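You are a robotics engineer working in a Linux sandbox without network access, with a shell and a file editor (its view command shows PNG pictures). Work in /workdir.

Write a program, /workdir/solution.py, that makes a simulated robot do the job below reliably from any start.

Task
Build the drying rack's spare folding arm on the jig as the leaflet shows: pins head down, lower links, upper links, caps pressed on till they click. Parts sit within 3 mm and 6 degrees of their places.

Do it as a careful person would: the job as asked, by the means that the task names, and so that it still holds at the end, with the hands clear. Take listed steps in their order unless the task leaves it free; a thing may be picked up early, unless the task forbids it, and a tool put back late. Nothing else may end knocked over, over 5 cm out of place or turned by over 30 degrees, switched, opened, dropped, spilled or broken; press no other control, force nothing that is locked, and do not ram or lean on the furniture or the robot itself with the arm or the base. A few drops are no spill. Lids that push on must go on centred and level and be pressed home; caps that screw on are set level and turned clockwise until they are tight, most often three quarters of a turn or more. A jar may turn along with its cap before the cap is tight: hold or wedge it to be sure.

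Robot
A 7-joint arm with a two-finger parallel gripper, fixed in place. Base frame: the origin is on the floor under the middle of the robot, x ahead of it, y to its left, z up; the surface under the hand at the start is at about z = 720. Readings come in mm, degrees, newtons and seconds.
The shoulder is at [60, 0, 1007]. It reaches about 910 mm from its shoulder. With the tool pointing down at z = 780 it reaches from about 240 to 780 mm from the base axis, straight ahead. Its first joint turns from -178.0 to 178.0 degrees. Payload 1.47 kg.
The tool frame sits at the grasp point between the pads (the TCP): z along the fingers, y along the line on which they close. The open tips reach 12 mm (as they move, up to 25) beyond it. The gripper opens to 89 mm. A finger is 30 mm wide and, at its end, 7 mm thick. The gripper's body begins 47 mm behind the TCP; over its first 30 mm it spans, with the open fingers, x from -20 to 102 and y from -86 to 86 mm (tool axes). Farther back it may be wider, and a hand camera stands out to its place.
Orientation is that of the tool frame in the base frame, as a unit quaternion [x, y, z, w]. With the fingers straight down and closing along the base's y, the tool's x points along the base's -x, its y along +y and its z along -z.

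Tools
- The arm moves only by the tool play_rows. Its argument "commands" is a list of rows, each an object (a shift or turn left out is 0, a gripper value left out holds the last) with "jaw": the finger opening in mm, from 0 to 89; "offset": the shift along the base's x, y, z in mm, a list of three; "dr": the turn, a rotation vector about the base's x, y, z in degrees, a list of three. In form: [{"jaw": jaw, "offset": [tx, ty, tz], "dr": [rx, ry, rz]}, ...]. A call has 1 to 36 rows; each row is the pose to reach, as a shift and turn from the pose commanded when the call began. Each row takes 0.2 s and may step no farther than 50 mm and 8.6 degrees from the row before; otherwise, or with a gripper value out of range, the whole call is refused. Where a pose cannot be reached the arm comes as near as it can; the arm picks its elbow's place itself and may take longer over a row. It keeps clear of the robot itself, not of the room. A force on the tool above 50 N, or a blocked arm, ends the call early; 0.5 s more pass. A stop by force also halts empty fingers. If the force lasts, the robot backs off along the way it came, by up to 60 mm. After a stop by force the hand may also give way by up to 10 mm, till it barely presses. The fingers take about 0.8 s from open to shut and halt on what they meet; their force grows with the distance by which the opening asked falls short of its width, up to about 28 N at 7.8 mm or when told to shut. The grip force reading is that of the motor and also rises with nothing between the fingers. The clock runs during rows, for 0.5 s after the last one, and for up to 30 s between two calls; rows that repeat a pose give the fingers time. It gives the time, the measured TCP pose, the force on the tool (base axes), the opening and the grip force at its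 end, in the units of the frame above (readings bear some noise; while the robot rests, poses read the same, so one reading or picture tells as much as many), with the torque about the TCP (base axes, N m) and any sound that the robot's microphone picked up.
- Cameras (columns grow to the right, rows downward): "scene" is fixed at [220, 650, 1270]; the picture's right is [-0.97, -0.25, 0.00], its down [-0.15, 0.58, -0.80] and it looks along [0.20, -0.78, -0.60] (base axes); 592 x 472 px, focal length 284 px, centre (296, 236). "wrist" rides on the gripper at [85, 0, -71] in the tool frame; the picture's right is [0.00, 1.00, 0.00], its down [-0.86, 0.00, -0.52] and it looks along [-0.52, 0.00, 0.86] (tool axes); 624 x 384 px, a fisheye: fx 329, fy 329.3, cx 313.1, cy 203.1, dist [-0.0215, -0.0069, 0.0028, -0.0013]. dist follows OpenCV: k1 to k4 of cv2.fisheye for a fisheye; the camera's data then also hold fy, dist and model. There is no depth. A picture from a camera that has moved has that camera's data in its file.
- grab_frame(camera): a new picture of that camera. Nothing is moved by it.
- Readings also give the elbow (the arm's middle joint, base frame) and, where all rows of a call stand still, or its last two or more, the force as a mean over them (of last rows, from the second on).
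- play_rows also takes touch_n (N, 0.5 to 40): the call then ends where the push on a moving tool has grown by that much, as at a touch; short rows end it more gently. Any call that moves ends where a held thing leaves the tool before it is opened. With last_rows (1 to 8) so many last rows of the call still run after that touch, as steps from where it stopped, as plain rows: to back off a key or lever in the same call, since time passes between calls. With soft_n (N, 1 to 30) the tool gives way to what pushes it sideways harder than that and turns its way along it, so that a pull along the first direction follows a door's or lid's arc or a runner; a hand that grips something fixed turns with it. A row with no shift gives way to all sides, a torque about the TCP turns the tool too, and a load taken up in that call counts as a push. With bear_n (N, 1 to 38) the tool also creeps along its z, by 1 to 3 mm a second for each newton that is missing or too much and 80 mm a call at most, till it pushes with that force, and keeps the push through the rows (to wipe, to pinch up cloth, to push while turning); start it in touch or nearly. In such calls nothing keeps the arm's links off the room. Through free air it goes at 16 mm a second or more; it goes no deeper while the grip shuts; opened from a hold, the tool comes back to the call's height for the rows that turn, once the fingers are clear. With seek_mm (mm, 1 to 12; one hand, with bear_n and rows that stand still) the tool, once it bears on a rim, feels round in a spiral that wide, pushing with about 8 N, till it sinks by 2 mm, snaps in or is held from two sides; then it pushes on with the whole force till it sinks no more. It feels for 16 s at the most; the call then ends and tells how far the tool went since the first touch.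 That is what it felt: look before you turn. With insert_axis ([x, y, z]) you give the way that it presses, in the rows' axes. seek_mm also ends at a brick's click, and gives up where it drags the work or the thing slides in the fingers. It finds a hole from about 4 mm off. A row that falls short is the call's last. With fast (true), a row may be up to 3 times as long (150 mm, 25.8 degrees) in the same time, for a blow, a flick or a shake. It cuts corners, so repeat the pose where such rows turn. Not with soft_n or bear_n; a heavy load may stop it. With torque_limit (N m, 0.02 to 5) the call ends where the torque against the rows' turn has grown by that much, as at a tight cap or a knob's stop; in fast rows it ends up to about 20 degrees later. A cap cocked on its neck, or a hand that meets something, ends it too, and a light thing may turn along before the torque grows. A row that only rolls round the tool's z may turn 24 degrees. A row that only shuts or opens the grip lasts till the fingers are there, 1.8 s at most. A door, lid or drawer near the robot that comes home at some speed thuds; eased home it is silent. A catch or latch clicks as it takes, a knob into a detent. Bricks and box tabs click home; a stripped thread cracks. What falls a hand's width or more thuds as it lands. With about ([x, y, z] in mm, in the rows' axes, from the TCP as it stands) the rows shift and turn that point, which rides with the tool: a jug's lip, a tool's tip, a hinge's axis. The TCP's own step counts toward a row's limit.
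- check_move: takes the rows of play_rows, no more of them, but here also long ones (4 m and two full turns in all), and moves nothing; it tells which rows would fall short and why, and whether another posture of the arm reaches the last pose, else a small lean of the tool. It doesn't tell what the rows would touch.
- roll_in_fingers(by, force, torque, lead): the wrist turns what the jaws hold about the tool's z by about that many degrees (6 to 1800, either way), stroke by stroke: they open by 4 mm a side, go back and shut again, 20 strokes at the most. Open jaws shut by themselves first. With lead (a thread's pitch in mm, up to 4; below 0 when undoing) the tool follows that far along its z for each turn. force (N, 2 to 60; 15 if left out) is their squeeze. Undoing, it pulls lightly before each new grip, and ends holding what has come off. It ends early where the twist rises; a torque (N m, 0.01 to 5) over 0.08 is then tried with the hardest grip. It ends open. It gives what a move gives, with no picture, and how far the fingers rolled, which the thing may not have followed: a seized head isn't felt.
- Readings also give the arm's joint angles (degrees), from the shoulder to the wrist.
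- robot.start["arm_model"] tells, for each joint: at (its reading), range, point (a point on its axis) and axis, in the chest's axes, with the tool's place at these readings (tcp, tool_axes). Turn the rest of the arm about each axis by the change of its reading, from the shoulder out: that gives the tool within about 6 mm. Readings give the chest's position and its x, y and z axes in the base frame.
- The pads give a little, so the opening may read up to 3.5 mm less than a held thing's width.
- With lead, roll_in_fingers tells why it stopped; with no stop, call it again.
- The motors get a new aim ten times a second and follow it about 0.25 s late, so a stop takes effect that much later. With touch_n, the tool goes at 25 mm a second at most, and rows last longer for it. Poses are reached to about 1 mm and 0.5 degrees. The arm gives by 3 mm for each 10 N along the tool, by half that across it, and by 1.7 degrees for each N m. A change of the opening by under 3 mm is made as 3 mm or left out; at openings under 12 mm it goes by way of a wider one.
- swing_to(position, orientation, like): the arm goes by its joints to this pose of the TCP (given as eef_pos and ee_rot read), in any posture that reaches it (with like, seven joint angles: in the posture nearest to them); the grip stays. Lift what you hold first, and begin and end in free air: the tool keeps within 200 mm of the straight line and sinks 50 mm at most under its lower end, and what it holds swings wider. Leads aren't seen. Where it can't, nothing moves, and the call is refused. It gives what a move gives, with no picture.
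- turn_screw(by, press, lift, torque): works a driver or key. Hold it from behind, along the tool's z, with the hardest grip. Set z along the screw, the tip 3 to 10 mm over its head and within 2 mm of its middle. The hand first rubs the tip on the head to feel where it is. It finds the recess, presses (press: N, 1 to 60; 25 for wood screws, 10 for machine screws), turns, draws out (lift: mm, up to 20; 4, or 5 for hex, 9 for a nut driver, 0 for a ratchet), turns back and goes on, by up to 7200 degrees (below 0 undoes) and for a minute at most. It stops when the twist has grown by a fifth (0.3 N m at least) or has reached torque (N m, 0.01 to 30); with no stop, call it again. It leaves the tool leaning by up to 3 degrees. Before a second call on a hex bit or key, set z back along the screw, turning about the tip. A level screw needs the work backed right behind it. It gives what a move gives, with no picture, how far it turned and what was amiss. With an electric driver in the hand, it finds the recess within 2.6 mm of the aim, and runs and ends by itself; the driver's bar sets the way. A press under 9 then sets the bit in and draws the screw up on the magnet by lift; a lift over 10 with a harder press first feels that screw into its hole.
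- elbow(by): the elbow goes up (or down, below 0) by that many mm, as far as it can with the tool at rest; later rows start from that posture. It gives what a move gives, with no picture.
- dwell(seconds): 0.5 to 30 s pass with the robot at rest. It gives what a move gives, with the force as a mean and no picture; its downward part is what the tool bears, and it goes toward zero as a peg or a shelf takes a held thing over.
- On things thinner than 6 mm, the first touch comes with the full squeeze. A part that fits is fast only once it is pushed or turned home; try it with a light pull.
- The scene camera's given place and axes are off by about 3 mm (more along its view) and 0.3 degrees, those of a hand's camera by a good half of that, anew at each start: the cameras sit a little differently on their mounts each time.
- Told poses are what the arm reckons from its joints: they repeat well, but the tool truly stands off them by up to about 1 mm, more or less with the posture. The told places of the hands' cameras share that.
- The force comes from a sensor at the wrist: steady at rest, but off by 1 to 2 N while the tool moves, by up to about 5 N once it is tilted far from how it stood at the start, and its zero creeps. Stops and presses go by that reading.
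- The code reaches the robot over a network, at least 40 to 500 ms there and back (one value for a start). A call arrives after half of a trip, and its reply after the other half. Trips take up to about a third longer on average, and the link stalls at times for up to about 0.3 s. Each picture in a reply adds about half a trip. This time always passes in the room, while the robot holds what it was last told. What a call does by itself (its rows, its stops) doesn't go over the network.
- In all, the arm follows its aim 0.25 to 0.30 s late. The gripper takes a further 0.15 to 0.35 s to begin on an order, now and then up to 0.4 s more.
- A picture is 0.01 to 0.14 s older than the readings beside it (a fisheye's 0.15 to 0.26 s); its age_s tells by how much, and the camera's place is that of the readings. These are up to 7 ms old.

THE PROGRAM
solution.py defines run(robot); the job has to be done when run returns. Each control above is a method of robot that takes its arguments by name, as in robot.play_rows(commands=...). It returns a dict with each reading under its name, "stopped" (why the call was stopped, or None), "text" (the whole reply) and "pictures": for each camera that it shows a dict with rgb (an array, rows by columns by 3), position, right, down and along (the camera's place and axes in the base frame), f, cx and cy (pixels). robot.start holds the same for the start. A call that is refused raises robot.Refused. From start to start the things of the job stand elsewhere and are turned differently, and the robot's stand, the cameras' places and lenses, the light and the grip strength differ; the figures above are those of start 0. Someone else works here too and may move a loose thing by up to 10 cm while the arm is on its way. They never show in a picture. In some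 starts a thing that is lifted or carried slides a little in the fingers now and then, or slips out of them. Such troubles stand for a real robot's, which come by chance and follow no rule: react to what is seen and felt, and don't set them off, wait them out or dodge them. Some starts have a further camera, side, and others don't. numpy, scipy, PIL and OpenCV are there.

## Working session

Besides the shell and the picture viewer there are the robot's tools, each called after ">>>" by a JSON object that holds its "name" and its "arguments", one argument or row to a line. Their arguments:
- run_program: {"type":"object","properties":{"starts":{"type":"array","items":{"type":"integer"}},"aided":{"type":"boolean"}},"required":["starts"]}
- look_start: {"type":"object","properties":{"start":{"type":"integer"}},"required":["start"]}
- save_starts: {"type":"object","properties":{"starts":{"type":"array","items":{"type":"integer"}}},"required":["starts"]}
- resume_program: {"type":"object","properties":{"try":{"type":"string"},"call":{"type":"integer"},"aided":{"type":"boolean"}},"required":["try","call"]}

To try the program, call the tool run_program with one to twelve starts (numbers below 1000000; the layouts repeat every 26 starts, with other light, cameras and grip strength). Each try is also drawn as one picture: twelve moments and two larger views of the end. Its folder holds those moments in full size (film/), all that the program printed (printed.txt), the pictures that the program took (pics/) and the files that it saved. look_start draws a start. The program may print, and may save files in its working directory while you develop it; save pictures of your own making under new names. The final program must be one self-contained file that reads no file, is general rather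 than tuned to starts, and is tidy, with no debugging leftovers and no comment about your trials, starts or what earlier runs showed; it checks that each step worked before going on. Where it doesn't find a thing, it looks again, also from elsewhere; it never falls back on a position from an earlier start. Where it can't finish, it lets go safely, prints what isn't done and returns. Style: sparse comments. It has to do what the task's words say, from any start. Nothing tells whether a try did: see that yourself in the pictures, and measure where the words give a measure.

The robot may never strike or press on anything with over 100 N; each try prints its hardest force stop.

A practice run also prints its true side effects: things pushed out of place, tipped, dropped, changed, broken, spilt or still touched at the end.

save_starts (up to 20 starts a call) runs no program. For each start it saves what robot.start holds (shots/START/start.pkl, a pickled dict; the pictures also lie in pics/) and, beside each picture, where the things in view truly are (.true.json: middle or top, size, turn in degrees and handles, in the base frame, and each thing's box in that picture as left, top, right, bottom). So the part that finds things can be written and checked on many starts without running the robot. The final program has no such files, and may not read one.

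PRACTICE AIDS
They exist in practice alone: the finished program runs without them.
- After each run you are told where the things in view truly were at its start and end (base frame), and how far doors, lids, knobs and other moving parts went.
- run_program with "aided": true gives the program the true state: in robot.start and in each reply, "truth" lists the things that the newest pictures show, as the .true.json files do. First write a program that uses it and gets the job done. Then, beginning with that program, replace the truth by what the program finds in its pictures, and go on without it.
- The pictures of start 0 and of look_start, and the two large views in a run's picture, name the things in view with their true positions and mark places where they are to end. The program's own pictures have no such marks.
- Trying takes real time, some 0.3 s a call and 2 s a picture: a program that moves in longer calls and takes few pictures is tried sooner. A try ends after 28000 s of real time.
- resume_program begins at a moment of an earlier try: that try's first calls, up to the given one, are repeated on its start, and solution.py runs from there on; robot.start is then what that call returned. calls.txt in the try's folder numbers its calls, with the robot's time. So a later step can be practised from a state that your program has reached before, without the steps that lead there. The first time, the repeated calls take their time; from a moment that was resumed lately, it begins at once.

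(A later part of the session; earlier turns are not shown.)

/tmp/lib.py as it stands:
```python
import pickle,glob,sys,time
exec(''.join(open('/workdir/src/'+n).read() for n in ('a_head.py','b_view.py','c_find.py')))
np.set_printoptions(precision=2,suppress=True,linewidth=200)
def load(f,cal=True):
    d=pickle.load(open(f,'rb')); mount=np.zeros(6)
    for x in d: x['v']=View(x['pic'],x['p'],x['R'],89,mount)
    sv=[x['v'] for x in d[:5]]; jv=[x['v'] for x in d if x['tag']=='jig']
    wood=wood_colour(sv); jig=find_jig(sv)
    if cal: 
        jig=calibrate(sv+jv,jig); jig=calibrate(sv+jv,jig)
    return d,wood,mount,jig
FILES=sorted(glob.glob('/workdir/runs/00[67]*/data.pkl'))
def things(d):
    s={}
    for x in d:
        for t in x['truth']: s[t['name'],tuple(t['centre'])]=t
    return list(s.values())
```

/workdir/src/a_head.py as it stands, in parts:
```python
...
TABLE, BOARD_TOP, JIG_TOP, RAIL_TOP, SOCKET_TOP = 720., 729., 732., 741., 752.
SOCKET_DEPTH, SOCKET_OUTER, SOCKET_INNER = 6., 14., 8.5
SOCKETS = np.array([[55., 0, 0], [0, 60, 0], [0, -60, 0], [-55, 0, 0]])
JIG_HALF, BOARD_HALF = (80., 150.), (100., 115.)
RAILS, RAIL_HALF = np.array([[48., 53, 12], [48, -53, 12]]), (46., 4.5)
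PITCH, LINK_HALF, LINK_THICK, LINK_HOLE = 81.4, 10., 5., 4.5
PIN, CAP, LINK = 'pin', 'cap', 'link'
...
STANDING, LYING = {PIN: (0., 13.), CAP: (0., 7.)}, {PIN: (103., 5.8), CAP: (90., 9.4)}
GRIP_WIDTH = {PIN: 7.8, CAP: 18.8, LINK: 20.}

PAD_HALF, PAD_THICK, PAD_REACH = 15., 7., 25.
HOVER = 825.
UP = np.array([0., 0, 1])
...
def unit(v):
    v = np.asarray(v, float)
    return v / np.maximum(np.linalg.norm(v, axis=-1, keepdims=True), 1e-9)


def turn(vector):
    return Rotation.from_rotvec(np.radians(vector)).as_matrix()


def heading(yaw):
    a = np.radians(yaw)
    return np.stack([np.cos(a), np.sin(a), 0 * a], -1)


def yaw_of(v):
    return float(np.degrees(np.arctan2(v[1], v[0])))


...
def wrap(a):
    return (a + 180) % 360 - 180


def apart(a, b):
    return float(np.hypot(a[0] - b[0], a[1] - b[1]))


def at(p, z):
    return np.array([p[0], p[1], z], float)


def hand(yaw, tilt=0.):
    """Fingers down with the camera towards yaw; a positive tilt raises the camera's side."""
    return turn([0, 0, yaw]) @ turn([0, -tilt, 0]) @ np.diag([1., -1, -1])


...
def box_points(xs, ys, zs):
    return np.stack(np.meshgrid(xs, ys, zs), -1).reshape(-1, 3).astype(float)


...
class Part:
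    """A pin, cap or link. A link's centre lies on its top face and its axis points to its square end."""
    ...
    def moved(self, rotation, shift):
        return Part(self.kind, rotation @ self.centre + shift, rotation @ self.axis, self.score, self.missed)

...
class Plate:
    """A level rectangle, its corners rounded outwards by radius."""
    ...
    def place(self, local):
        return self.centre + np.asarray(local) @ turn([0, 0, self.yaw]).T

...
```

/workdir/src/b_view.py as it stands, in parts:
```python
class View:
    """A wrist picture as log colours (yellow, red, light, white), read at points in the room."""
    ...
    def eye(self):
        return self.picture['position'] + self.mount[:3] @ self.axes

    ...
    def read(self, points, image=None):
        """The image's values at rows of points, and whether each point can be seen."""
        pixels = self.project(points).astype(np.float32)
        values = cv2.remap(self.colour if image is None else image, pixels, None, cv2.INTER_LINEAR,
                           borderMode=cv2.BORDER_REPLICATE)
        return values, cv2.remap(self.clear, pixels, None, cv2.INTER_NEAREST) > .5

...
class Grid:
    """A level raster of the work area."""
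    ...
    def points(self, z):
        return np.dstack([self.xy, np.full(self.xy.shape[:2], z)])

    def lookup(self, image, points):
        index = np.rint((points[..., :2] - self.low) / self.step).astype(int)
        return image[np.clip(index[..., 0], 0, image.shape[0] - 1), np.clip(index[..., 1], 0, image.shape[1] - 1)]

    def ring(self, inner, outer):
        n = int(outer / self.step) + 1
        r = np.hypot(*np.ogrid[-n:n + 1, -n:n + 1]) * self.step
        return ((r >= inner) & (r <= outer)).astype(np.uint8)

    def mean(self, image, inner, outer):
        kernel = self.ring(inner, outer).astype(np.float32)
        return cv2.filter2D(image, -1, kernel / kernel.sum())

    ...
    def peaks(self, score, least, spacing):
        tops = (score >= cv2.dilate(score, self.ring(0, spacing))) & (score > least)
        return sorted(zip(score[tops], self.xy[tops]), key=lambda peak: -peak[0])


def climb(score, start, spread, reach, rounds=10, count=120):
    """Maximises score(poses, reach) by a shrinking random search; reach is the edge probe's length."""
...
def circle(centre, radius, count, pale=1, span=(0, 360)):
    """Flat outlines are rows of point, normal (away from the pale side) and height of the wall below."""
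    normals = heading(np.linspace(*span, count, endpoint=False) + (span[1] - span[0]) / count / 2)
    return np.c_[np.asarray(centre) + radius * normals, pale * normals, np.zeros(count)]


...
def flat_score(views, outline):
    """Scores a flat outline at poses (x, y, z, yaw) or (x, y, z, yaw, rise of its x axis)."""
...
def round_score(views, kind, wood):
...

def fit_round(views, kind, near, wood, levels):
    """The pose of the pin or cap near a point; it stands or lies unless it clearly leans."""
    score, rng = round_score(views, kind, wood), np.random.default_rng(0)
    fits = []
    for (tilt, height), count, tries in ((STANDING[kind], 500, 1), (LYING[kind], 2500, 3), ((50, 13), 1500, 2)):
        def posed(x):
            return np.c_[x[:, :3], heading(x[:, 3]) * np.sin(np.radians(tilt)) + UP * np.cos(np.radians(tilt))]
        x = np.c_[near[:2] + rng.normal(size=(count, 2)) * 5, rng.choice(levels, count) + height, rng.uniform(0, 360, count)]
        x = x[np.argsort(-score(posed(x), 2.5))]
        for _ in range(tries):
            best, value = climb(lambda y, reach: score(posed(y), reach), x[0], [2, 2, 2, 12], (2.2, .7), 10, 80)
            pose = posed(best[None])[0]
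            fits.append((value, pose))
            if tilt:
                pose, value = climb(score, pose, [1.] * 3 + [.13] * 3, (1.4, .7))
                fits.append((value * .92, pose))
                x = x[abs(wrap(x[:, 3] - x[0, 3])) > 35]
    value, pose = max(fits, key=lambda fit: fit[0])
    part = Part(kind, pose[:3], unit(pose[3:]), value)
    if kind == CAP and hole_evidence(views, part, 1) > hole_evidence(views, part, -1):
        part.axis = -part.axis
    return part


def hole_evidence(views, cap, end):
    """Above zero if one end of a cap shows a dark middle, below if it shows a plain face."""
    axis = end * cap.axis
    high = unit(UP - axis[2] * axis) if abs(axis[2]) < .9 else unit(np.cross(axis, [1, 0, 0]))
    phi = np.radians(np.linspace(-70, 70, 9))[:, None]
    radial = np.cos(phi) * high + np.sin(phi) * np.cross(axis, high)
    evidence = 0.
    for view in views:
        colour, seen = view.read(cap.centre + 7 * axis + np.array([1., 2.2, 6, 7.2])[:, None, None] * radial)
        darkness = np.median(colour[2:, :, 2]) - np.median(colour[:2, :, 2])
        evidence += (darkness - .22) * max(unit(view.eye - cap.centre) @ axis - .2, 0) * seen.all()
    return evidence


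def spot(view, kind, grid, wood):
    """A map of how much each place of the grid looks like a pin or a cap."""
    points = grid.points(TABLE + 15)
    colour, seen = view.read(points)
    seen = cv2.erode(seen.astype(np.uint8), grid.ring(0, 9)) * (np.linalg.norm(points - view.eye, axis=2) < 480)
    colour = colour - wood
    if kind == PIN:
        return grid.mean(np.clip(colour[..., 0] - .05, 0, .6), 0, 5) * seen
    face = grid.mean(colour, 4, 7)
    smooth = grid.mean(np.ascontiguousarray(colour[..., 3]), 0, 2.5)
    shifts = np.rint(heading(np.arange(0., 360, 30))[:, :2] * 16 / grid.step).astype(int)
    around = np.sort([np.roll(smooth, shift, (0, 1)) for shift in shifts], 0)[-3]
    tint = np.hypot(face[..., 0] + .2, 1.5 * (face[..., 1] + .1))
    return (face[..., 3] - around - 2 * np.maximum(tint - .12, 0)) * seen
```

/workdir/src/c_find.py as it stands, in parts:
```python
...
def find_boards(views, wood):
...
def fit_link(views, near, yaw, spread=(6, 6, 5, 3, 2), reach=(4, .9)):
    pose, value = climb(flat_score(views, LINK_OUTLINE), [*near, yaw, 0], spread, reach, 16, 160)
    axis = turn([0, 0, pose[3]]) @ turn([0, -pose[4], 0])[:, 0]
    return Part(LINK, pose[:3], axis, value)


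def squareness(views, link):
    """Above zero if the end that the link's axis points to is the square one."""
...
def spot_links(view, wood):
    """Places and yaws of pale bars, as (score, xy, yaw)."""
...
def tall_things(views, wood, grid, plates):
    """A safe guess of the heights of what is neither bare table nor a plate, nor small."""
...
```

```bash
cd /workdir && cat >> src/c_find.py <<'E'


def refit(plate, views, outline):
    """Follows small shifts of a plate; returns how well it fits."""
    score, known = flat_score(views, outline), np.r_[plate.centre, plate.yaw]
    pose, value = climb(lambda poses, reach: score(poses, reach) - .003 * np.linalg.norm(poses - known, axis=1),
                        known, [2, 2, 0, .7], (2.5, .8), 10, 80)
    if value > .25:
        plate.centre, plate.yaw = pose[:3], pose[3]
    return value


def nearest_views(views, point, count):
    def remoteness(view):
        return np.linalg.norm(view.eye - point) + 1000 * (~view.read(circle(point, 15, 8)[None, :, :3])[1]).mean()
    return sorted(views, key=remoteness)[:count]


class Scene:
    """What is known of the table: fixtures, loose parts and those that are built in."""

    def __init__(self, wood, jig):
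        self.wood, self.jig, self.grid = wood, jig, Grid((140, -800), (1000, 800), 4.)
        self.boards, self.loose, self.built, self.tall = [], [], [], None

    @property
    def plates(self):
        return [Plate(at(self.jig.centre, JIG_TOP), self.jig.yaw, JIG_HALF)] + self.boards

    def placed(self, seat):
        return seat.moved(turn([0, 0, self.jig.yaw]), self.jig.centre)

    def fixtures(self):
        rails = [Plate(centre, board.yaw, RAIL_HALF) for board in self.boards for centre in board.place(RAILS)]
        return self.plates + rails + [Plate(centre, radius=SOCKET_OUTER) for centre in self.jig.place(SOCKETS)]

    def blocks(self, skip):
        blocks = self.fixtures()
        for part in self.loose + [self.placed(seat) for seat in self.built]:
            if part not in skip:
                hull, yaw = part.hull(), yaw_of(part.axis)
                reach = abs((hull - part.centre) @ turn([0, 0, yaw]))[:, :2].max(0)
                radius = reach.min() * (.9 if abs(part.axis[2]) > .9 else .3)
                blocks.append(Plate(at(part.centre, hull[:, 2].max()), yaw, reach - radius, radius))
        return blocks

    def clearance(self, points, skip=()):
        """The least room that each set of points has, beside or above things; the table itself doesn't count."""
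        tall = self.grid.lookup(self.tall, points)
        room = np.where(tall > TABLE, points[..., 2] - tall, 99.)
        middle = points.reshape(-1, 3).mean(0)
        extent, lowest = np.linalg.norm((points - middle)[..., :2], axis=-1).max(), points[..., 2].min()
        for block in self.blocks(skip):
            if block.centre[2] > lowest - 10 and block.distance(middle) < extent + 25:
                room = np.minimum(room, np.maximum(block.distance(points), 2.5 * (points[..., 2] - block.centre[2])))
        return room.min(-1)

    def levels(self, point, within):
        """Heights of the surfaces that a thing near this point may rest on."""
        under = {block.centre[2] for block in self.blocks(self.loose) if block.distance(point) < within}
        rim = circle(point, within, 12)[:, :3]
        covered = any(plate.distance(rim).max() <= 0 for plate in self.plates)
        return sorted(under if covered else under | {TABLE})

    def is_tall(self, point):
        return self.grid.lookup(self.tall, np.asarray(point)) > TABLE + 40

    def measure(self, views, kind, near):
        """Fits a pin or cap and lets it rest on the surface that it nearly touches."""
        part = fit_round(views, kind, near, self.wood, self.levels(at(near, 0), 15))
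        bottom = part.hull()[:, 2].min()
        sink = min((bottom - level for level in self.levels(part.centre, 5)), key=abs)
        if abs(sink) < 4.5:
            sight = np.mean([(view.eye - part.centre) / (view.eye - part.centre)[2] for view in views], 0)
            part.centre = part.centre - sink * sight
        return part

    def measure_link(self, views, near, yaw):
        link = fit_link(views, near, yaw)
        if link.score < .55:
            shifted = [fit_link(views, link.centre + s * PITCH * link.axis, yaw) for s in (-1, 1)]
            link = max([link] + shifted, key=lambda fit: fit.score)
        top = min((level + LINK_THICK for level in (TABLE, BOARD_TOP, JIG_TOP, RAIL_TOP)),
                  key=lambda level: abs(level - link.centre[2]))
        if abs(top - link.centre[2]) < 4 and abs(link.axis[2]) < .04:
            link = fit_link(views, at(link.centre, top), yaw_of(link.axis), (1.5, 1.5, 0, .7, 0), (1.5, .9))
        if squareness(views, link) < 0:
            link.axis = -link.axis
        return link

    def is_known(self, part, skip=None):
        """Whether a find is just a socket, or a part that is already accounted for."""
        others = [other for other in self.loose + [self.placed(seat) for seat in self.built]
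                  if other.kind == part.kind and other is not skip]
        if part.kind == LINK:
            return any(apart(part.centre, other.centre) < 25 and abs(part.axis @ other.axis) > .9 for other in others)
        places = [other.centre for other in others]
        if part.kind == CAP:
            places += list(self.jig.place(SOCKETS))
        return any(apart(part.centre, place) < 15 for place in places)

    def update(self, views):
        """Finds the boards, the tall things and the loose parts anew."""
        self.boards = find_boards(views, self.wood)
        self.tall, self.loose = tall_things(views, self.wood, self.grid, self.plates), []
        for _, xy, yaw in sorted((find for view in views for find in spot_links(view, self.wood)), key=lambda f: -f[0]):
            if not self.is_tall(xy) and not self.is_known(Part(LINK, xy, heading(yaw))):
                link = self.measure_link(nearest_views(views, at(xy, RAIL_TOP), 3), at(xy, RAIL_TOP), yaw)
                if link.score > .5 and not self.is_known(link):
                    self.loose.append(link)
        grid = Grid((180, -720), (900, 720), 1.5)
        for kind in (PIN, CAP):
            finds = [find for view in views for find in grid.peaks(spot(view, kind, grid, self.wood), SPOT[kind], 12)]
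            tried = []
            for _, xy in sorted(finds, key=lambda find: -find[0]):
                fresh = len(tried) < 16 and all(apart(xy, place) > 15 for place in tried)
                if fresh and not self.is_tall(xy) and not self.is_known(Part(kind, xy, UP)):
                    tried.append(xy)
                    part = self.measure(nearest_views(views, at(xy, BOARD_TOP), 3), kind, xy)
                    if part.score > FIT[kind] and not self.is_known(part):
                        self.loose.append(part)

    def follow(self, view, part, radius):
        """Where a view shows a loose part, which may have been moved by up to radius; None if it doesn't."""
        if part.kind == LINK:
            finds = [Part(LINK, at(xy, RAIL_TOP), heading(yaw)) for _, xy, yaw in spot_links(view, self.wood)]
        else:
            grid = Grid(part.centre - radius - 20, part.centre + radius + 20, 1.5)
            finds = [Part(part.kind, at(xy, part.centre[2]), UP) for _, xy in
                     grid.peaks(spot(view, part.kind, grid, self.wood, part.centre[2] + 4), SPOT[part.kind], 12)]
        for find in sorted(finds, key=lambda find: apart(find.centre, part.centre))[:6]:
            distance = apart(find.centre, part.centre)
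            if distance < 14 and part.kind != LINK:
                return part
            if distance < radius and not self.is_tall(find.centre) and not self.is_known(find, part):
                if part.kind == LINK:
                    find = self.measure_link([view], find.centre, yaw_of(find.axis))
                else:
                    find = self.measure([view], part.kind, find.centre)
                if find.score > FIT[part.kind] and not self.is_known(find, part):
                    return find
        return None
E
python3 - <<'E'
s=open('/workdir/src/b_view.py').read()
s=s.replace("def spot(view, kind, grid, wood):","def spot(view, kind, grid, wood, z=TABLE + 15):").replace("points = grid.points(TABLE + 15)","points = grid.points(z)")
open('/workdir/src/b_view.py','w').write(s)
s=open('/workdir/src/a_head.py').read()
s=s.replace("GRIP_WIDTH = {PIN: 7.8, CAP: 18.8, LINK: 20.}\n","GRIP_WIDTH = {PIN: 7.8, CAP: 18.8, LINK: 20.}\n# The least scores for a blob and for a fitted outline to count as a part.\nSPOT, FIT = {PIN: .2, CAP: .12}, {PIN: .12, CAP: .15, LINK: .45}\n")
open('/workdir/src/a_head.py','w').write(s)
E
cat > /tmp/t6.py <<'E'
exec(open('/tmp/lib.py').read())
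from multiprocessing import Pool
NAMES={'pivot pin':PIN,'pin cap':CAP,'flat link':LINK}
def work(f):
    d,wood,mount,jig=load(f); sv=[x['v'] for x in d[:5]]; T=[t for t in things(d) if t['name'] in NAMES]
    t0=time.time(); S=Scene(wood,jig); S.update(sv); o=f[14:25]+' t%.0f'%(time.time()-t0); hit=set(); sc={PIN:[],CAP:[],LINK:[]}
    for p in S.loose:
        t=min((t for t in T if NAMES[t['name']]==p.kind),key=lambda t:apart(t['centre'],p.centre))
        e=apart(p.centre,t['centre'])
        if e>15: o+='\n   false %s %s %.2f'%(p.kind,p.centre,p.score); continue
        hit.add(id(t)); sc[p.kind].append(p.score)
        if e>3 or (p.kind!=LINK and abs(p.tilt-t['tilt'])>20) or (p.kind==LINK and p.axis[1]<0): o+='\n   %s err %s tilt %.0f/%d %.2f'%(p.kind,p.centre-t['centre'],p.tilt,t['tilt'],p.score)
    for t in T:
        if id(t) not in hit: o+='\n   MISSED %s %s %d'%(t['name'],t['centre'],t['tilt'])
    return o+'  min '+str(np.array([min(v) for v in sc.values()]))
if __name__=='__main__':
    cv2.setNumThreads(1)
    print('\n'.join(Pool(2).map(work,FILES)))
E
export OMP_NUM_THREADS=1; time python3 /tmp/t6.py
```

```text
006_start15 t16
   pin err [-0.42 -3.41  0.  ] tilt 0/0 0.34
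   cap err [1.84 2.65 0.88] tilt 21/86 0.46
   false cap [826.19  13.53 730.95] 0.23
   false cap [579.86 226.68 740.7 ] 0.27
   false cap [579.12 200.37 745.85] 0.27
   false cap [ 467.49 -211.57  734.  ] 0.28
   false cap [633.94 133.94 747.84] 0.42
   false cap [634.29 199.85 746.06] 0.30
   false cap [579.1  294.36 747.05] 0.40
   false cap [634.03 228.12 747.43] 0.29
   false cap [579.   133.84 747.44] 0.40
   false cap [ 468.8  -152.67  737.48] 0.21
   false cap [633.9  293.52 747.61] 0.40  min [0.24 0.35 0.7 ]
006_start18 t15
   cap err [-0.98 -0.81  3.5 ] tilt 27/0 0.46
   cap err [-0.46  0.41  3.08] tilt 23/0 0.44
   cap err [0.31 1.78 4.7 ] tilt 130/180 0.49
   cap err [-1.36  0.14  3.19] tilt 24/0 0.39
   false cap [ 520.08 -105.37  739.  ] 0.22
   false cap [520.31 -37.82 743.7 ] 0.25
   false cap [519.37 -64.6  735.69] 0.23
   false cap [644.01 328.6  740.7 ] 0.29
   false cap [641.36 260.98 746.38] 0.40
   false cap [644.05 355.97 747.38] 0.30
   false cap [644.57 420.82 747.71] 0.35
   false cap [ 627.48 -192.54  745.89] 0.39
   false cap [699.39 326.54 740.7 ] 0.32
   false cap [703.81 423.36 738.4 ] 0.38
   false cap [ 628.91 -261.16  740.7 ] 0.28
   MISSED pivot pin [738.0, 87.0, 733.0] 0  min [0.36 0.39 0.65]
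007_start28 t15
   false cap [802.39  11.21 731.7 ] 0.19
   false cap [536.93 128.38 742.94] 0.22
   false cap [ 469.83 -206.94  737.17] 0.27
   cap err [0.79 1.52 2.8 ] tilt 20/0 0.44
   false cap [633.25 303.6  746.41] 0.43
   false cap [636.83 209.73 740.7 ] 0.30
   cap err [-2.08 -0.44  3.06] tilt 22/0 0.36
   false cap [578.73 303.3  746.17] 0.40
   false cap [580.37 208.18 746.1 ] 0.27
   false cap [ 627.21 -370.08  740.7 ] 0.28
   false cap [540.91 217.1  736.  ] 0.26
   false cap [ 624.72 -397.64  747.93] 0.30
   cap err [-2.    3.13  2.49] tilt 163/180 0.21
   false cap [ 472.82 -176.17  752.97] 0.22
   false cap [582.22 141.12 740.7 ] 0.39  min [0.36 0.21 0.69]
007_start32 t16
   cap err [-0.01 -0.27  4.7 ] tilt 50/0 0.45
   false cap [ 521.24 -146.35  743.7 ] 0.21
   false cap [ 520.98 -206.91  738.51] 0.27
   cap err [-0.88  0.    3.51] tilt 27/0 0.41
   false cap [ 520.97 -163.81  736.64] 0.25
   false cap [629.42 298.35 738.4 ] 0.36
   false cap [626.86 229.82 745.63] 0.25
   false cap [682.53 296.89 744.19] 0.36
   false cap [681.45 229.77 745.87] 0.27
   false cap [629.04 202.91 740.13] 0.25
   false cap [629.25 134.13 740.7 ] 0.39
   false cap [684.31 201.35 740.7 ] 0.27  min [0.28 0.41 0.58]
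007_start34 t16
   false cap [ 577.76 -144.45  745.76] 0.40
   cap err [-1.06 -0.47  3.16] tilt 23/0 0.48
   false cap [ 578.26 -214.32  740.7 ] 0.26
   false cap [ 577.97 -305.87  744.34] 0.37
   false cap [ 577.21 -239.26  749.44] 0.27
   false cap [ 632.55 -144.98  746.17] 0.41
   false cap [ 632.69 -211.64  745.68] 0.30
   false cap [633.21 284.43 745.57] 0.39
   false cap [ 632.36 -239.64  746.28] 0.28
   false cap [632.93 379.06 746.91] 0.30
   false cap [578.47 448.29 738.4 ] 0.34
   false cap [578.11 284.09 747.44] 0.41
   false cap [578.52 351.4  740.7 ] 0.25  min [0.35 0.48 0.73]
007_start36 t16
   cap err [-0.54 -1.94  3.93] tilt 32/0 0.43
   false cap [518.96 -67.86 728.32] 0.26
   false cap [520.55 -12.66 743.22] 0.26
   false cap [520.     2.41 743.67] 0.24
   false cap [ 627.09 -145.39  745.22] 0.37
   false cap [618.01 282.88 745.63] 0.40
   false cap [618.79 349.85 740.7 ] 0.27
   false cap [ 626.84 -212.38  745.34] 0.29
   false cap [674.09 349.18 740.7 ] 0.30
   false cap [ 626.26 -240.9   746.01] 0.27
   false cap [618.84 377.71 747.1 ] 0.29
   false cap [ 627.5  -307.09  742.99] 0.37  min [0.34 0.43 0.64]
007_start39 t15
   link err [ 3.05  3.62 -6.  ] tilt 90/0 0.55
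   cap err [-0.3   3.46  0.  ] tilt 180/180 0.40
   false cap [ 633.34 -359.02  740.7 ] 0.39
   false cap [ 634.24 -263.46  740.7 ] 0.30
   false cap [ 470.41 -106.4   735.64] 0.27
   false cap [ 541.29 -169.43  736.  ] 0.45
   cap err [-2.25  0.05  2.94] tilt 21/0 0.34
   false cap [ 631.85 -291.09  747.86] 0.29
   false cap [470.66 -64.99 737.52] 0.24
   false cap [ 578.53 -263.35  740.7 ] 0.25
   false cap [ 634.94 -195.03  739.63] 0.38
   false cap [ 578.42 -289.24  740.7 ] 0.25
   false cap [ 577.36 -358.76  740.72] 0.34  min [0.33 0.34 0.55]
007_start42 t17
   cap err [-1.02 -0.51  3.93] tilt 0/88 0.37
   false cap [ 520.4  -157.27  738.41] 0.27
   false cap [520.56 -94.25 739.  ] 0.23
   false cap [ 520.47 -114.21  738.86] 0.27
   false cap [ 665.05 -322.19  740.7 ] 0.30
   false cap [ 610.01 -351.04  748.43] 0.28
   false cap [ 606.47 -255.38  745.78] 0.37
   false cap [634.05 213.89 747.3 ] 0.40
   false cap [ 614.27 -420.91  738.4 ] 0.33
   false cap [ 661.63 -253.54  745.62] 0.41
   false cap [624.71 307.94 748.63] 0.30
   false cap [ 668.43 -404.11  740.7 ] 0.28
   false cap [ 610.62 -324.28  740.7 ] 0.26  min [0.3  0.37 0.67]
007_start45 t16
   cap err [0.23 0.02 4.7 ] tilt 50/0 0.45
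   cap err [-0.76  0.43  4.7 ] tilt 50/0 0.41
   cap err [-0.41  0.87  4.7 ] tilt 50/0 0.30
   false cap [ 629.69 -312.2   740.7 ] 0.30
   false cap [ 627.99 -339.19  748.28] 0.30
   false cap [520.49 -87.   743.7 ] 0.23
   false cap [ 520.37 -154.99  743.7 ] 0.29
   false cap [ 627.91 -242.75  745.94] 0.40
   false cap [ 520.77 -114.6   743.33] 0.28
   cap err [-0.86  0.68  2.7 ] tilt 50/86 0.42
   false cap [629.28 184.57 739.53] 0.39
   false cap [629.22 251.45 740.7 ] 0.31
   false cap [627.51 278.84 746.28] 0.28
   false cap [624.8  332.71 754.64] 0.35
   false cap [685.51 348.32 738.4 ] 0.40  min [0.34 0.3  0.66]
007_start46 t17
   false cap [ 570.01 -169.18  740.83] 0.42
   false cap [ 520.53 -105.63  743.7 ] 0.24
   cap err [ 0.13 -1.59  4.7 ] tilt 50/0 0.46
   false cap [521.44 -35.75 743.08] 0.24
   cap err [0.45 0.11 2.54] tilt 0/90 0.41
   cap err [ 0.03 -0.86  4.7 ] tilt 50/0 0.34
   false cap [629.33 398.7  739.61] 0.33
   false cap [627.66 234.2  746.77] 0.39
   false cap [520.21 -64.74 734.88] 0.22
   false cap [628.07 329.05 747.52] 0.27
   false cap [629.53 301.43 740.7 ] 0.27
   false cap [ 620.45 -281.96  748.25] 0.25
   false cap [681.66 328.94 746.49] 0.30
   false cap [ 679.44 -349.6   738.4 ] 0.33  min [0.19 0.34 0.62]
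007_start47 t18
   false cap [ 519.52 -155.99  736.92] 0.29
   cap err [-1.59 -0.27  2.87] tilt 21/0 0.46
   cap err [-1.11  1.51  4.7 ] tilt 50/0 0.34
   cap err [-1.23 -1.07  2.7 ] tilt 50/86 0.40
   false cap [ 520.26 -114.3   739.  ] 0.24
   false cap [ 628.75 -408.88  738.4 ] 0.36
   false cap [629.2 347.  740.7] 0.40
   false cap [ 573.46 -318.    736.  ] 0.34
   false cap [629.08 279.72 740.39] 0.29
   false cap [ 628.75 -244.48  740.7 ] 0.40
   false cap [684.29 250.38 740.7 ] 0.33
   false cap [629.08 250.38 740.7 ] 0.31
   false cap [625.23 192.34 753.41] 0.31
   false cap [ 684.4  -407.62  738.4 ] 0.35  min [0.38 0.34 0.69]
007_start51 t17
   false cap [548.15 321.77 738.4 ] 0.23
   cap err [-0.33  0.33  0.46] tilt 17/86 0.42
   false cap [ 634.56 -260.96  740.7 ] 0.31
   false cap [556.44 214.7  727.  ] 0.32
   false cap [ 470.48 -105.85  735.97] 0.27
   false cap [ 635.8  -358.45  736.  ] 0.36
   false cap [ 633.1  -288.81  746.63] 0.29
   false cap [470.39 -64.5  738.24] 0.24
   false cap [ 633.06 -193.31  746.6 ] 0.39
   false cap [ 579.09 -261.51  740.7 ] 0.25
   false cap [625.26 423.59 738.4 ] 0.41
   false cap [ 577.98 -288.39  748.52] 0.25
   false cap [648.79 261.68 744.9 ] 0.41
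   MISSED pin cap [366.0, -270.0, 727.0] 0  min [0.28 0.42 0.72]
real	1m45.500s
user	3m17.732s
sys	0m2.120s
```

```bash
cd /workdir && python3 - <<'E'
s=open('/workdir/src/b_view.py').read()
a=s.index('def fit_round'); b=s.index('def hole_evidence')
s=s[:a]+'''def fit_round(views, kind, near, wood, levels):
    """The pose of the pin or cap near a point; it stands or lies unless it is seen from close by to lean."""
    score, rng = round_score(views, kind, wood), np.random.default_rng(0)
    close = min(np.linalg.norm(view.eye - at(near, levels[-1])) for view in views) < 270
    fits = []
    for (tilt, height), count, tries, trust in ((STANDING[kind], 500, 1, 1), (LYING[kind], 2000, 3, 1),
                                                ((50, 13), 1500, 2, .88))[:2 + close]:
        def posed(x):
            return np.c_[x[:, :3], heading(x[:, 3]) * np.sin(np.radians(tilt)) + UP * np.cos(np.radians(tilt))]
        x = np.c_[near[:2] + rng.normal(size=(count, 2)) * 5, rng.choice(levels, count) + height,
                  rng.uniform(0, 360, count)]
        x = x[np.argsort(-score(posed(x), 2.5))]
        for _ in range(tries):
            best, value = climb(lambda y, reach: score(posed(y), reach), x[0], [2, 2, 2, 12], (2.2, .7), 10, 80)
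            fits.append((value * trust, posed(best[None])[0]))
            if tilt and close:
                pose, value = climb(score, fits[-1][1], [1.] * 3 + [.13] * 3, (1.4, .7))
                fits.append((value * .88, pose))
            x = x[abs(wrap(x[:, 3] - x[0, 3])) > 35]
    value, pose = max(fits, key=lambda fit: fit[0])
    part = Part(kind, pose[:3], unit(pose[3:]), value)
    if kind == CAP and hole_evidence(views, part, 1) > hole_evidence(views, part, -1):
        part.axis = -part.axis
    return part


'''+s[b:]
s=s.replace('''    face = grid.mean(colour, 4, 7)
    smooth = grid.mean(np.ascontiguousarray(colour[..., 3]), 0, 2.5)
''','''    colour[..., 3] = cv2.morphologyEx(np.ascontiguousarray(colour[..., 3]), cv2.MORPH_OPEN, grid.ring(0, 2.2))
    face = grid.mean(colour, 4, 7)
    smooth = grid.mean(np.ascontiguousarray(colour[..., 3]), 0, 2.5)
''')
open('/workdir/src/b_view.py','w').write(s)
s=open('/workdir/src/c_find.py').read()
a=s.index('    def is_known'); b=s.index('    def follow')
s=s[:a]+'''    def is_known(self, find, skip=None):
        """Whether a find is just a socket, a mark or some part that is already accounted for."""
        others = [part for part in self.loose + [self.placed(seat) for seat in self.built] if part is not skip]
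        if find.kind == LINK:
            return any(part.kind == LINK and apart(find.centre, part.centre) < 25 and abs(find.axis @ part.axis) > .9
                       for part in others)
        places = [part.centre for part in others if part.kind in (PIN, find.kind)] + self.marks
        if find.kind == CAP:
            places += list(self.jig.place(SOCKETS))
            if any(part.kind == LINK and Plate(part.centre, yaw_of(part.axis), (PITCH, 0)).distance(at(find.centre, 0))
                   < LINK_HALF + 2 for part in others):
                return True
        return any(apart(find.centre, place) < 14 for place in places)

    def update(self, views):
        """Finds the boards, the tall things and the loose parts anew."""
        self.boards = find_boards(views, self.wood)
        self.tall, self.loose = tall_things(views, self.wood, self.grid, self.plates), []
        grid = Grid((180, -720), (900, 720), 1.5)
        for kind in (LINK, PIN, CAP):
            if kind == LINK:
                finds = [Part(kind, at(xy, RAIL_TOP), heading(yaw), value)
                         for view in views for value, xy, yaw in spot_links(view, self.wood)]
            else:
                finds = [Part(kind, at(xy, BOARD_TOP), UP, value)
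                         for view in views for value, xy in grid.peaks(spot(view, kind, grid, self.wood), SPOT[kind], 12)]
            tried, others = [], list(self.loose)
            for find in sorted(finds, key=lambda find: -find.score):
                fresh = len(tried) < 12 and all(apart(find.centre, place) > 14 for place in tried)
                if fresh and not self.is_tall(find.centre) and not self.is_known(find):
                    tried.append(find.centre)
                    part = self.measure(nearest_views(views, find.centre, 3), find)
                    if part.score > FIT[kind] and not self.is_known(part):
                        self.loose.append(part)
            wanted = len(SOCKETS) - sum(seat.kind == kind for seat in self.built)
            self.loose = others + sorted(self.loose[len(others):], key=lambda part: -part.score)[:wanted]

'''+s[b:]
s=s.replace('''    def measure(self, views, kind, near):
        """Fits a pin or cap and lets it rest on the surface that it nearly touches."""
        part = fit_round(views, kind, near, self.wood, self.levels(at(near, 0), 15))
''','''    def measure(self, views, guess):
        """Fits a part near a guess and lets it rest on the surface that it nearly touches."""
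        if guess.kind == LINK:
            return self.measure_link(views, guess.centre, yaw_of(guess.axis))
        part = fit_round(views, guess.kind, guess.centre, self.wood, self.levels(guess.centre, 15))
''')
s=s.replace('''                if part.kind == LINK:
                    find = self.measure_link([view], find.centre, yaw_of(find.axis))
                else:
                    find = self.measure([view], part.kind, find.centre)
''','''                find = self.measure([view], find)
''')
s=s.replace("self.boards, self.loose, self.built, self.tall = [], [], [], None","self.boards, self.loose, self.built, self.marks, self.tall = [], [], [], [], None")
open('/workdir/src/c_find.py','w').write(s)
E
export OMP_NUM_THREADS=1; time python3 /tmp/t6.py | cut -c1-110 | head -50
```

```text
006_start15 t8
   pin err [-0.42 -3.41  0.  ] tilt 0/0 0.34
   cap err [0.83 0.52 5.07] tilt 0/86 0.46  min [0.24 0.35 0.7 ]
006_start18 t7
   pin err [ 0.89  2.05 -6.28] tilt 103/56 0.37
   cap err [-0.11  0.19  6.26] tilt 0/180 0.41
   MISSED pivot pin [738.0, 87.0, 733.0] 0  min [0.36 0.28 0.65]
007_start28 t8
   false cap [ 469.31 -207.43  741.4 ] 0.26
   MISSED pin cap [437.0, 151.0, 727.0] 180  min [0.36 0.34 0.69]
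007_start32 t8
   cap err [-1.28 -0.9   2.4 ] tilt 90/0 0.31  min [0.28 0.31 0.58]
007_start34 t8  min [0.35 0.43 0.73]
007_start36 t8  min [0.34 0.38 0.64]
007_start39 t7
   link err [ 3.05  3.62 -6.  ] tilt 90/0 0.55
   cap err [-0.3   3.46  0.  ] tilt 180/180 0.40
   cap err [-4.01 -0.48  0.  ] tilt 0/0 0.28  min [0.33 0.28 0.55]
007_start42 t9
   cap err [-1.02 -0.51  3.93] tilt 0/88 0.37  min [0.3  0.37 0.67]
007_start45 t8
   cap err [-0.83 -1.41  2.4 ] tilt 90/0 0.35
   cap err [-2.63  4.88 -2.  ] tilt 0/86 0.35
   cap err [-1.14 -1.38  2.4 ] tilt 90/0 0.28  min [0.34 0.28 0.66]
007_start46 t7
   cap err [0.45 0.11 2.54] tilt 0/90 0.41
   cap err [-0.73 -1.77  2.4 ] tilt 90/0 0.29  min [0.19 0.29 0.62]
007_start47 t8
   pin err [ 1.16 -7.13  7.  ] tilt 0/103 0.22
   cap err [-0.4  -0.97 -2.  ] tilt 0/86 0.37  min [0.22 0.32 0.69]
007_start51 t8
   cap err [0.57 2.   3.25] tilt 0/86 0.42
   false cap [ 471.2  -107.74  741.4 ] 0.24
   MISSED pin cap [366.0, -270.0, 727.0] 0  min [0.28 0.42 0.72]
real	0m56.835s
user	1m45.461s
sys	0m2.003s
```

```bash
cd /workdir && cat > src/d_arm.py <<'E'


def finger_points(opening):
    """The outside of the fingers in the tool frame."""
    xs, points = np.linspace(-PAD_HALF, PAD_HALF, 9), []
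    for side, (out, back) in product((-1, 1), ((0, 0), (PAD_THICK, 0), (14, 21), (30, 36))):
        points.append(box_points(xs[::1 if back == 0 else 2], [side * (opening / 2 + out)], [PAD_REACH - back]))
    return np.concatenate(points)


# The gripper's body, the camera and the wrist in the tool frame.
BODY = np.concatenate([box_points([-20, 20, 60, 102], [-86, -43, 0, 43, 86], [-47]),
                       box_points([112], [-30, 0, 30], [-61, -110])]
                      + [54 * heading(np.arange(0., 360, 30)) - back * UP for back in (78, 150, 230)])


class Arm:
    def __init__(self, robot):
        self.robot, start = robot, robot.start
        model, origin, chest = start['arm_model'], start['chest position'], np.array(start['chest axes'], float)
        self.zero, self.limits = np.array(model['at']), np.array(model['range']).T
        self.pivots, self.axes = origin + np.array(model['point']) @ chest, unit(model['axis']) @ chest
        self.tool = origin + np.array(model['tcp']) @ chest, (np.array(model['tool_axes']) @ chest).T
        self.jaw, self.held_width, self.clicks = 89., None, 0
        self.note(start)

    def note(self, reply, aim=None):
        """Takes in a reply; returns whether the call ran to its end."""
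        self.position = np.array(reply['eef_pos'], float)
        self.rotation = Rotation.from_quat(reply['ee_rot']).as_matrix()
        self.joints, self.width = np.array(reply['joint angles'], float), reply['grip_width']
        self.aim = aim if aim and not reply['stopped'] else (self.position, self.rotation)
        self.clicks += any(word in str(reply.get('heard')) for word in ('snap', 'click'))
        if self.held_width and self.width < self.held_width / 3:
            self.held_width = None
            raise Dropped
        return not reply['stopped']

    @property
    def yaw(self):
        return yaw_of(self.rotation[:, 1]) + 90

    def forward(self, joints):
        """The tool's position and rotation, and the joints' pivots and axes."""
        rotation, shift, pivots, axes = np.eye(3), np.zeros(3), [], []
        for pivot, axis, step in zip(self.pivots, self.axes, turn(self.axes * (joints - self.zero)[:, None])):
            pivots.append(rotation @ pivot + shift)
            axes.append(rotation @ axis)
            rotation, shift = rotation @ step, shift + rotation @ (pivot - step @ pivot)
        return rotation @ self.tool[0] + shift, rotation @ self.tool[1], np.array(pivots), np.array(axes)

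    def posture(self, position, rotation):
        """Joint angles for a pose, with the elbow up and room to all limits; None if there are none."""
        bearing = yaw_of(position - self.pivots[0])
        sideways = rotation[:, 2] @ heading(bearing + 90)
        twist = 40 * np.sign(sideways) * (abs(sideways) > .5)
        joints, free = np.array([bearing - 1.5 * twist, 10, twist, 120, 0, 60, 0]), [0, 1, 3, 4, 5, 6]
        joints[6] = wrap(bearing - yaw_of(rotation[:, 1]) - 90)
        for _ in range(50):
            reached, turned, pivots, axes = self.forward(joints)
            error = np.r_[(position - reached) / 300, Rotation.from_matrix(rotation @ turned.T).as_rotvec()]
            if abs(error).max() < 3e-4:
                joints[6] = wrap(joints[6])
                inside = (joints > self.limits[0] + 8).all() and (joints < self.limits[1] - 8).all()
                return joints if inside and joints[3] > 32 else None
            slopes = np.vstack([np.cross(axes, reached - pivots).T / 300, axes.T])[:, free]
            step = np.linalg.solve(slopes.T @ slopes + 1e-3 * np.eye(6), slopes.T @ error)
            joints[free] += np.degrees(step * min(1, .3 / abs(step).max()))
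        return None

    def swing(self, position, rotation, posture):
        reply = self.robot.swing_to(position=position.tolist(), like=posture.tolist(),
                                    orientation=Rotation.from_matrix(rotation).as_quat().tolist())
        return self.note(reply, (position, rotation))

    def move(self, position, rotation=None, step=25., rest=1, **guard):
        """Goes straight to a pose; returns False if something stopped it."""
        rotation = self.aim[1] if rotation is None else rotation
        shift, spin = position - self.aim[0], Rotation.from_matrix(rotation @ self.aim[1].T).as_rotvec(degrees=True)
        count = int(min(max(np.linalg.norm(shift) / step, np.linalg.norm(spin) / 6), 33)) + 1
        rows = [{'jaw': self.jaw, 'offset': (shift * k / count).tolist(), 'dr': (spin * k / count).tolist()}
                for k in range(1, count + 1)]
        reply = self.robot.play_rows(commands=rows + rows[-1:] * rest, **guard)
        if not self.note(reply, (position, rotation)) and guard and apart(shift, (0, 0)) < 1:
            self.aim = at(position, self.position[2]), rotation
        return not reply['stopped']

    def lower(self, height, slow_from, force=4.):
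        """Goes straight down to a height or to a touch, gently for the last part; returns how far it fell short."""
        place = self.aim[0]
        if self.aim[0][2] < slow_from + 1 or self.move(at(place, slow_from), step=5., rest=0, touch_n=6.):
            self.move(at(place, height), step=1.2, touch_n=force)
        return self.position[2] - height

    def rise(self, height):
        self.move(at(self.aim[0], self.aim[0][2] + 20), step=7., rest=0)
        if self.aim[0][2] < height:
            self.move(at(self.aim[0], height))

    def grip(self, jaw, rows=3):
        self.jaw, self.held_width = float(jaw), self.held_width if jaw == 0 else None
        self.note(self.robot.play_rows(commands=[{'jaw': self.jaw}] * rows), self.aim)

    def press(self, force, rows=3, **seek):
        self.note(self.robot.play_rows(commands=[{'jaw': self.jaw}] * rows, bear_n=force, **seek))

    def look(self, mount, jaw=None):
        self.grip(self.jaw if jaw is None else jaw, 2)
        reply = self.robot.grab_frame(camera='wrist')
        self.note(reply, self.aim)
        return View(reply['pictures']['wrist'], self.position, self.rotation, self.width, mount)
E
cat > /tmp/t7.py <<'E'
import pickle,time,types
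exec(''.join(open('/workdir/src/'+n).read() for n in ('a_head.py','b_view.py','c_find.py','d_arm.py')))
np.set_printoptions(precision=0,suppress=True,linewidth=200)
a=Arm(types.SimpleNamespace(start=pickle.load(open('/workdir/shots/3/start.pkl','rb'))))
print(a.yaw)
for z in (746,825):
  for r in (240,700,715,725,735,745,760):
    print(z,r,[None if (q:=a.posture(np.array([60+r,0,z]),hand(0,t))) is None else int(q[3]) for t in (0,3,6,9,12,15)])
t0=time.time()
for p in ((370,0),(420,70),(370,-150),(420,200),(420,-200)):
  for yaw in (90,-90,60,-60,120,30,0):
    print(p,yaw,a.posture(at(p,745),hand(yaw,71)))
print(time.time()-t0)
E
python3 /tmp/t7.py
```

```text
179.88540836457958
746 240 [None, None, None, None, None, None]
746 700 [54, 62, 68, 73, 78, 82]
746 715 [42, 53, 60, 66, 72, 76]
746 725 [None, 45, 54, 61, 67, 72]
746 735 [None, 32, 47, 55, 62, 68]
746 745 [None, None, 36, 49, 56, 63]
746 760 [None, None, None, None, 46, 54]
825 240 [172, None, None, None, None, None]
825 700 [52, 60, 67, 72, 77, 82]
825 715 [39, 51, 59, 66, 71, 76]
825 725 [None, 42, 53, 61, 67, 72]
825 735 [None, None, 45, 55, 62, 68]
825 745 [None, None, 33, 47, 56, 63]
825 760 [None, None, None, None, 45, 54]
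(370, 0) 90 [ -78.   46.   40.  135.   28.   60. -151.]
(370, 0) -90 [ 78.  46. -40. 135. -28.  60. 151.]
(370, 0) 60 None
(370, 0) -60 None
(370, 0) 120 [ -65.   55.   40.  116.    7.   80. -144.]
(370, 0) 30 None
(370, 0) 0 None
(420, 70) 90 [ -64.   46.   40.  133.   42.   55. -153.]
(420, 70) -90 [ 79.  54. -40. 118. -20.  69. 143.]
(420, 70) 60 None
(420, 70) -60 [ 87.  44. -40. 138. -52.  51. 159.]
(420, 70) 120 [ -53.   57.   40.  112.   15.   75. -141.]
(420, 70) 30 None
(420, 70) 0 None
(370, -150) 90 [ -89.   57.   40.  111.   10.   79. -142.]
(370, -150) -90 [ 54.  40. -40. 145. -61.  49. 166.]
(370, -150) 60 [-101.   47.   40.  132.   34.   58. -151.]
(370, -150) -60 [  56.   37.  -40.  158. -106.   50. -166.]
(370, -150) 120 [ -73.   65.   40.   92.   -5.  100. -145.]
(370, -150) 30 None
(370, -150) 0 None
(420, 200) 90 [ -42.   44.   40.  137.   69.   47. -164.]
(420, 200) -90 [ 83.  65. -40.  93.  -9.  87. 138.]
(420, 200) 60 None
(420, 200) -60 [ 96.  54. -40. 118. -31.  62. 144.]
(420, 200) 120 [ -37.   54.   40.  117.   29.   63. -143.]
(420, 200) 30 None
(420, 200) 0 None
(420, -200) 90 [ -83.   65.   40.   93.    9.   87. -138.]
(420, -200) -90 [ 42.  44. -40. 137. -69.  47. 164.]
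(420, -200) 60 [ -96.   54.   40.  118.   31.   62. -144.]
(420, -200) -60 None
(420, -200) 120 [ -41.   67.    0.   65.   20.  116. -165.]
(420, -200) 30 [-100.   43.   40.  138.   72.   47. -166.]
(420, -200) 0 None
0.06941962242126465
```

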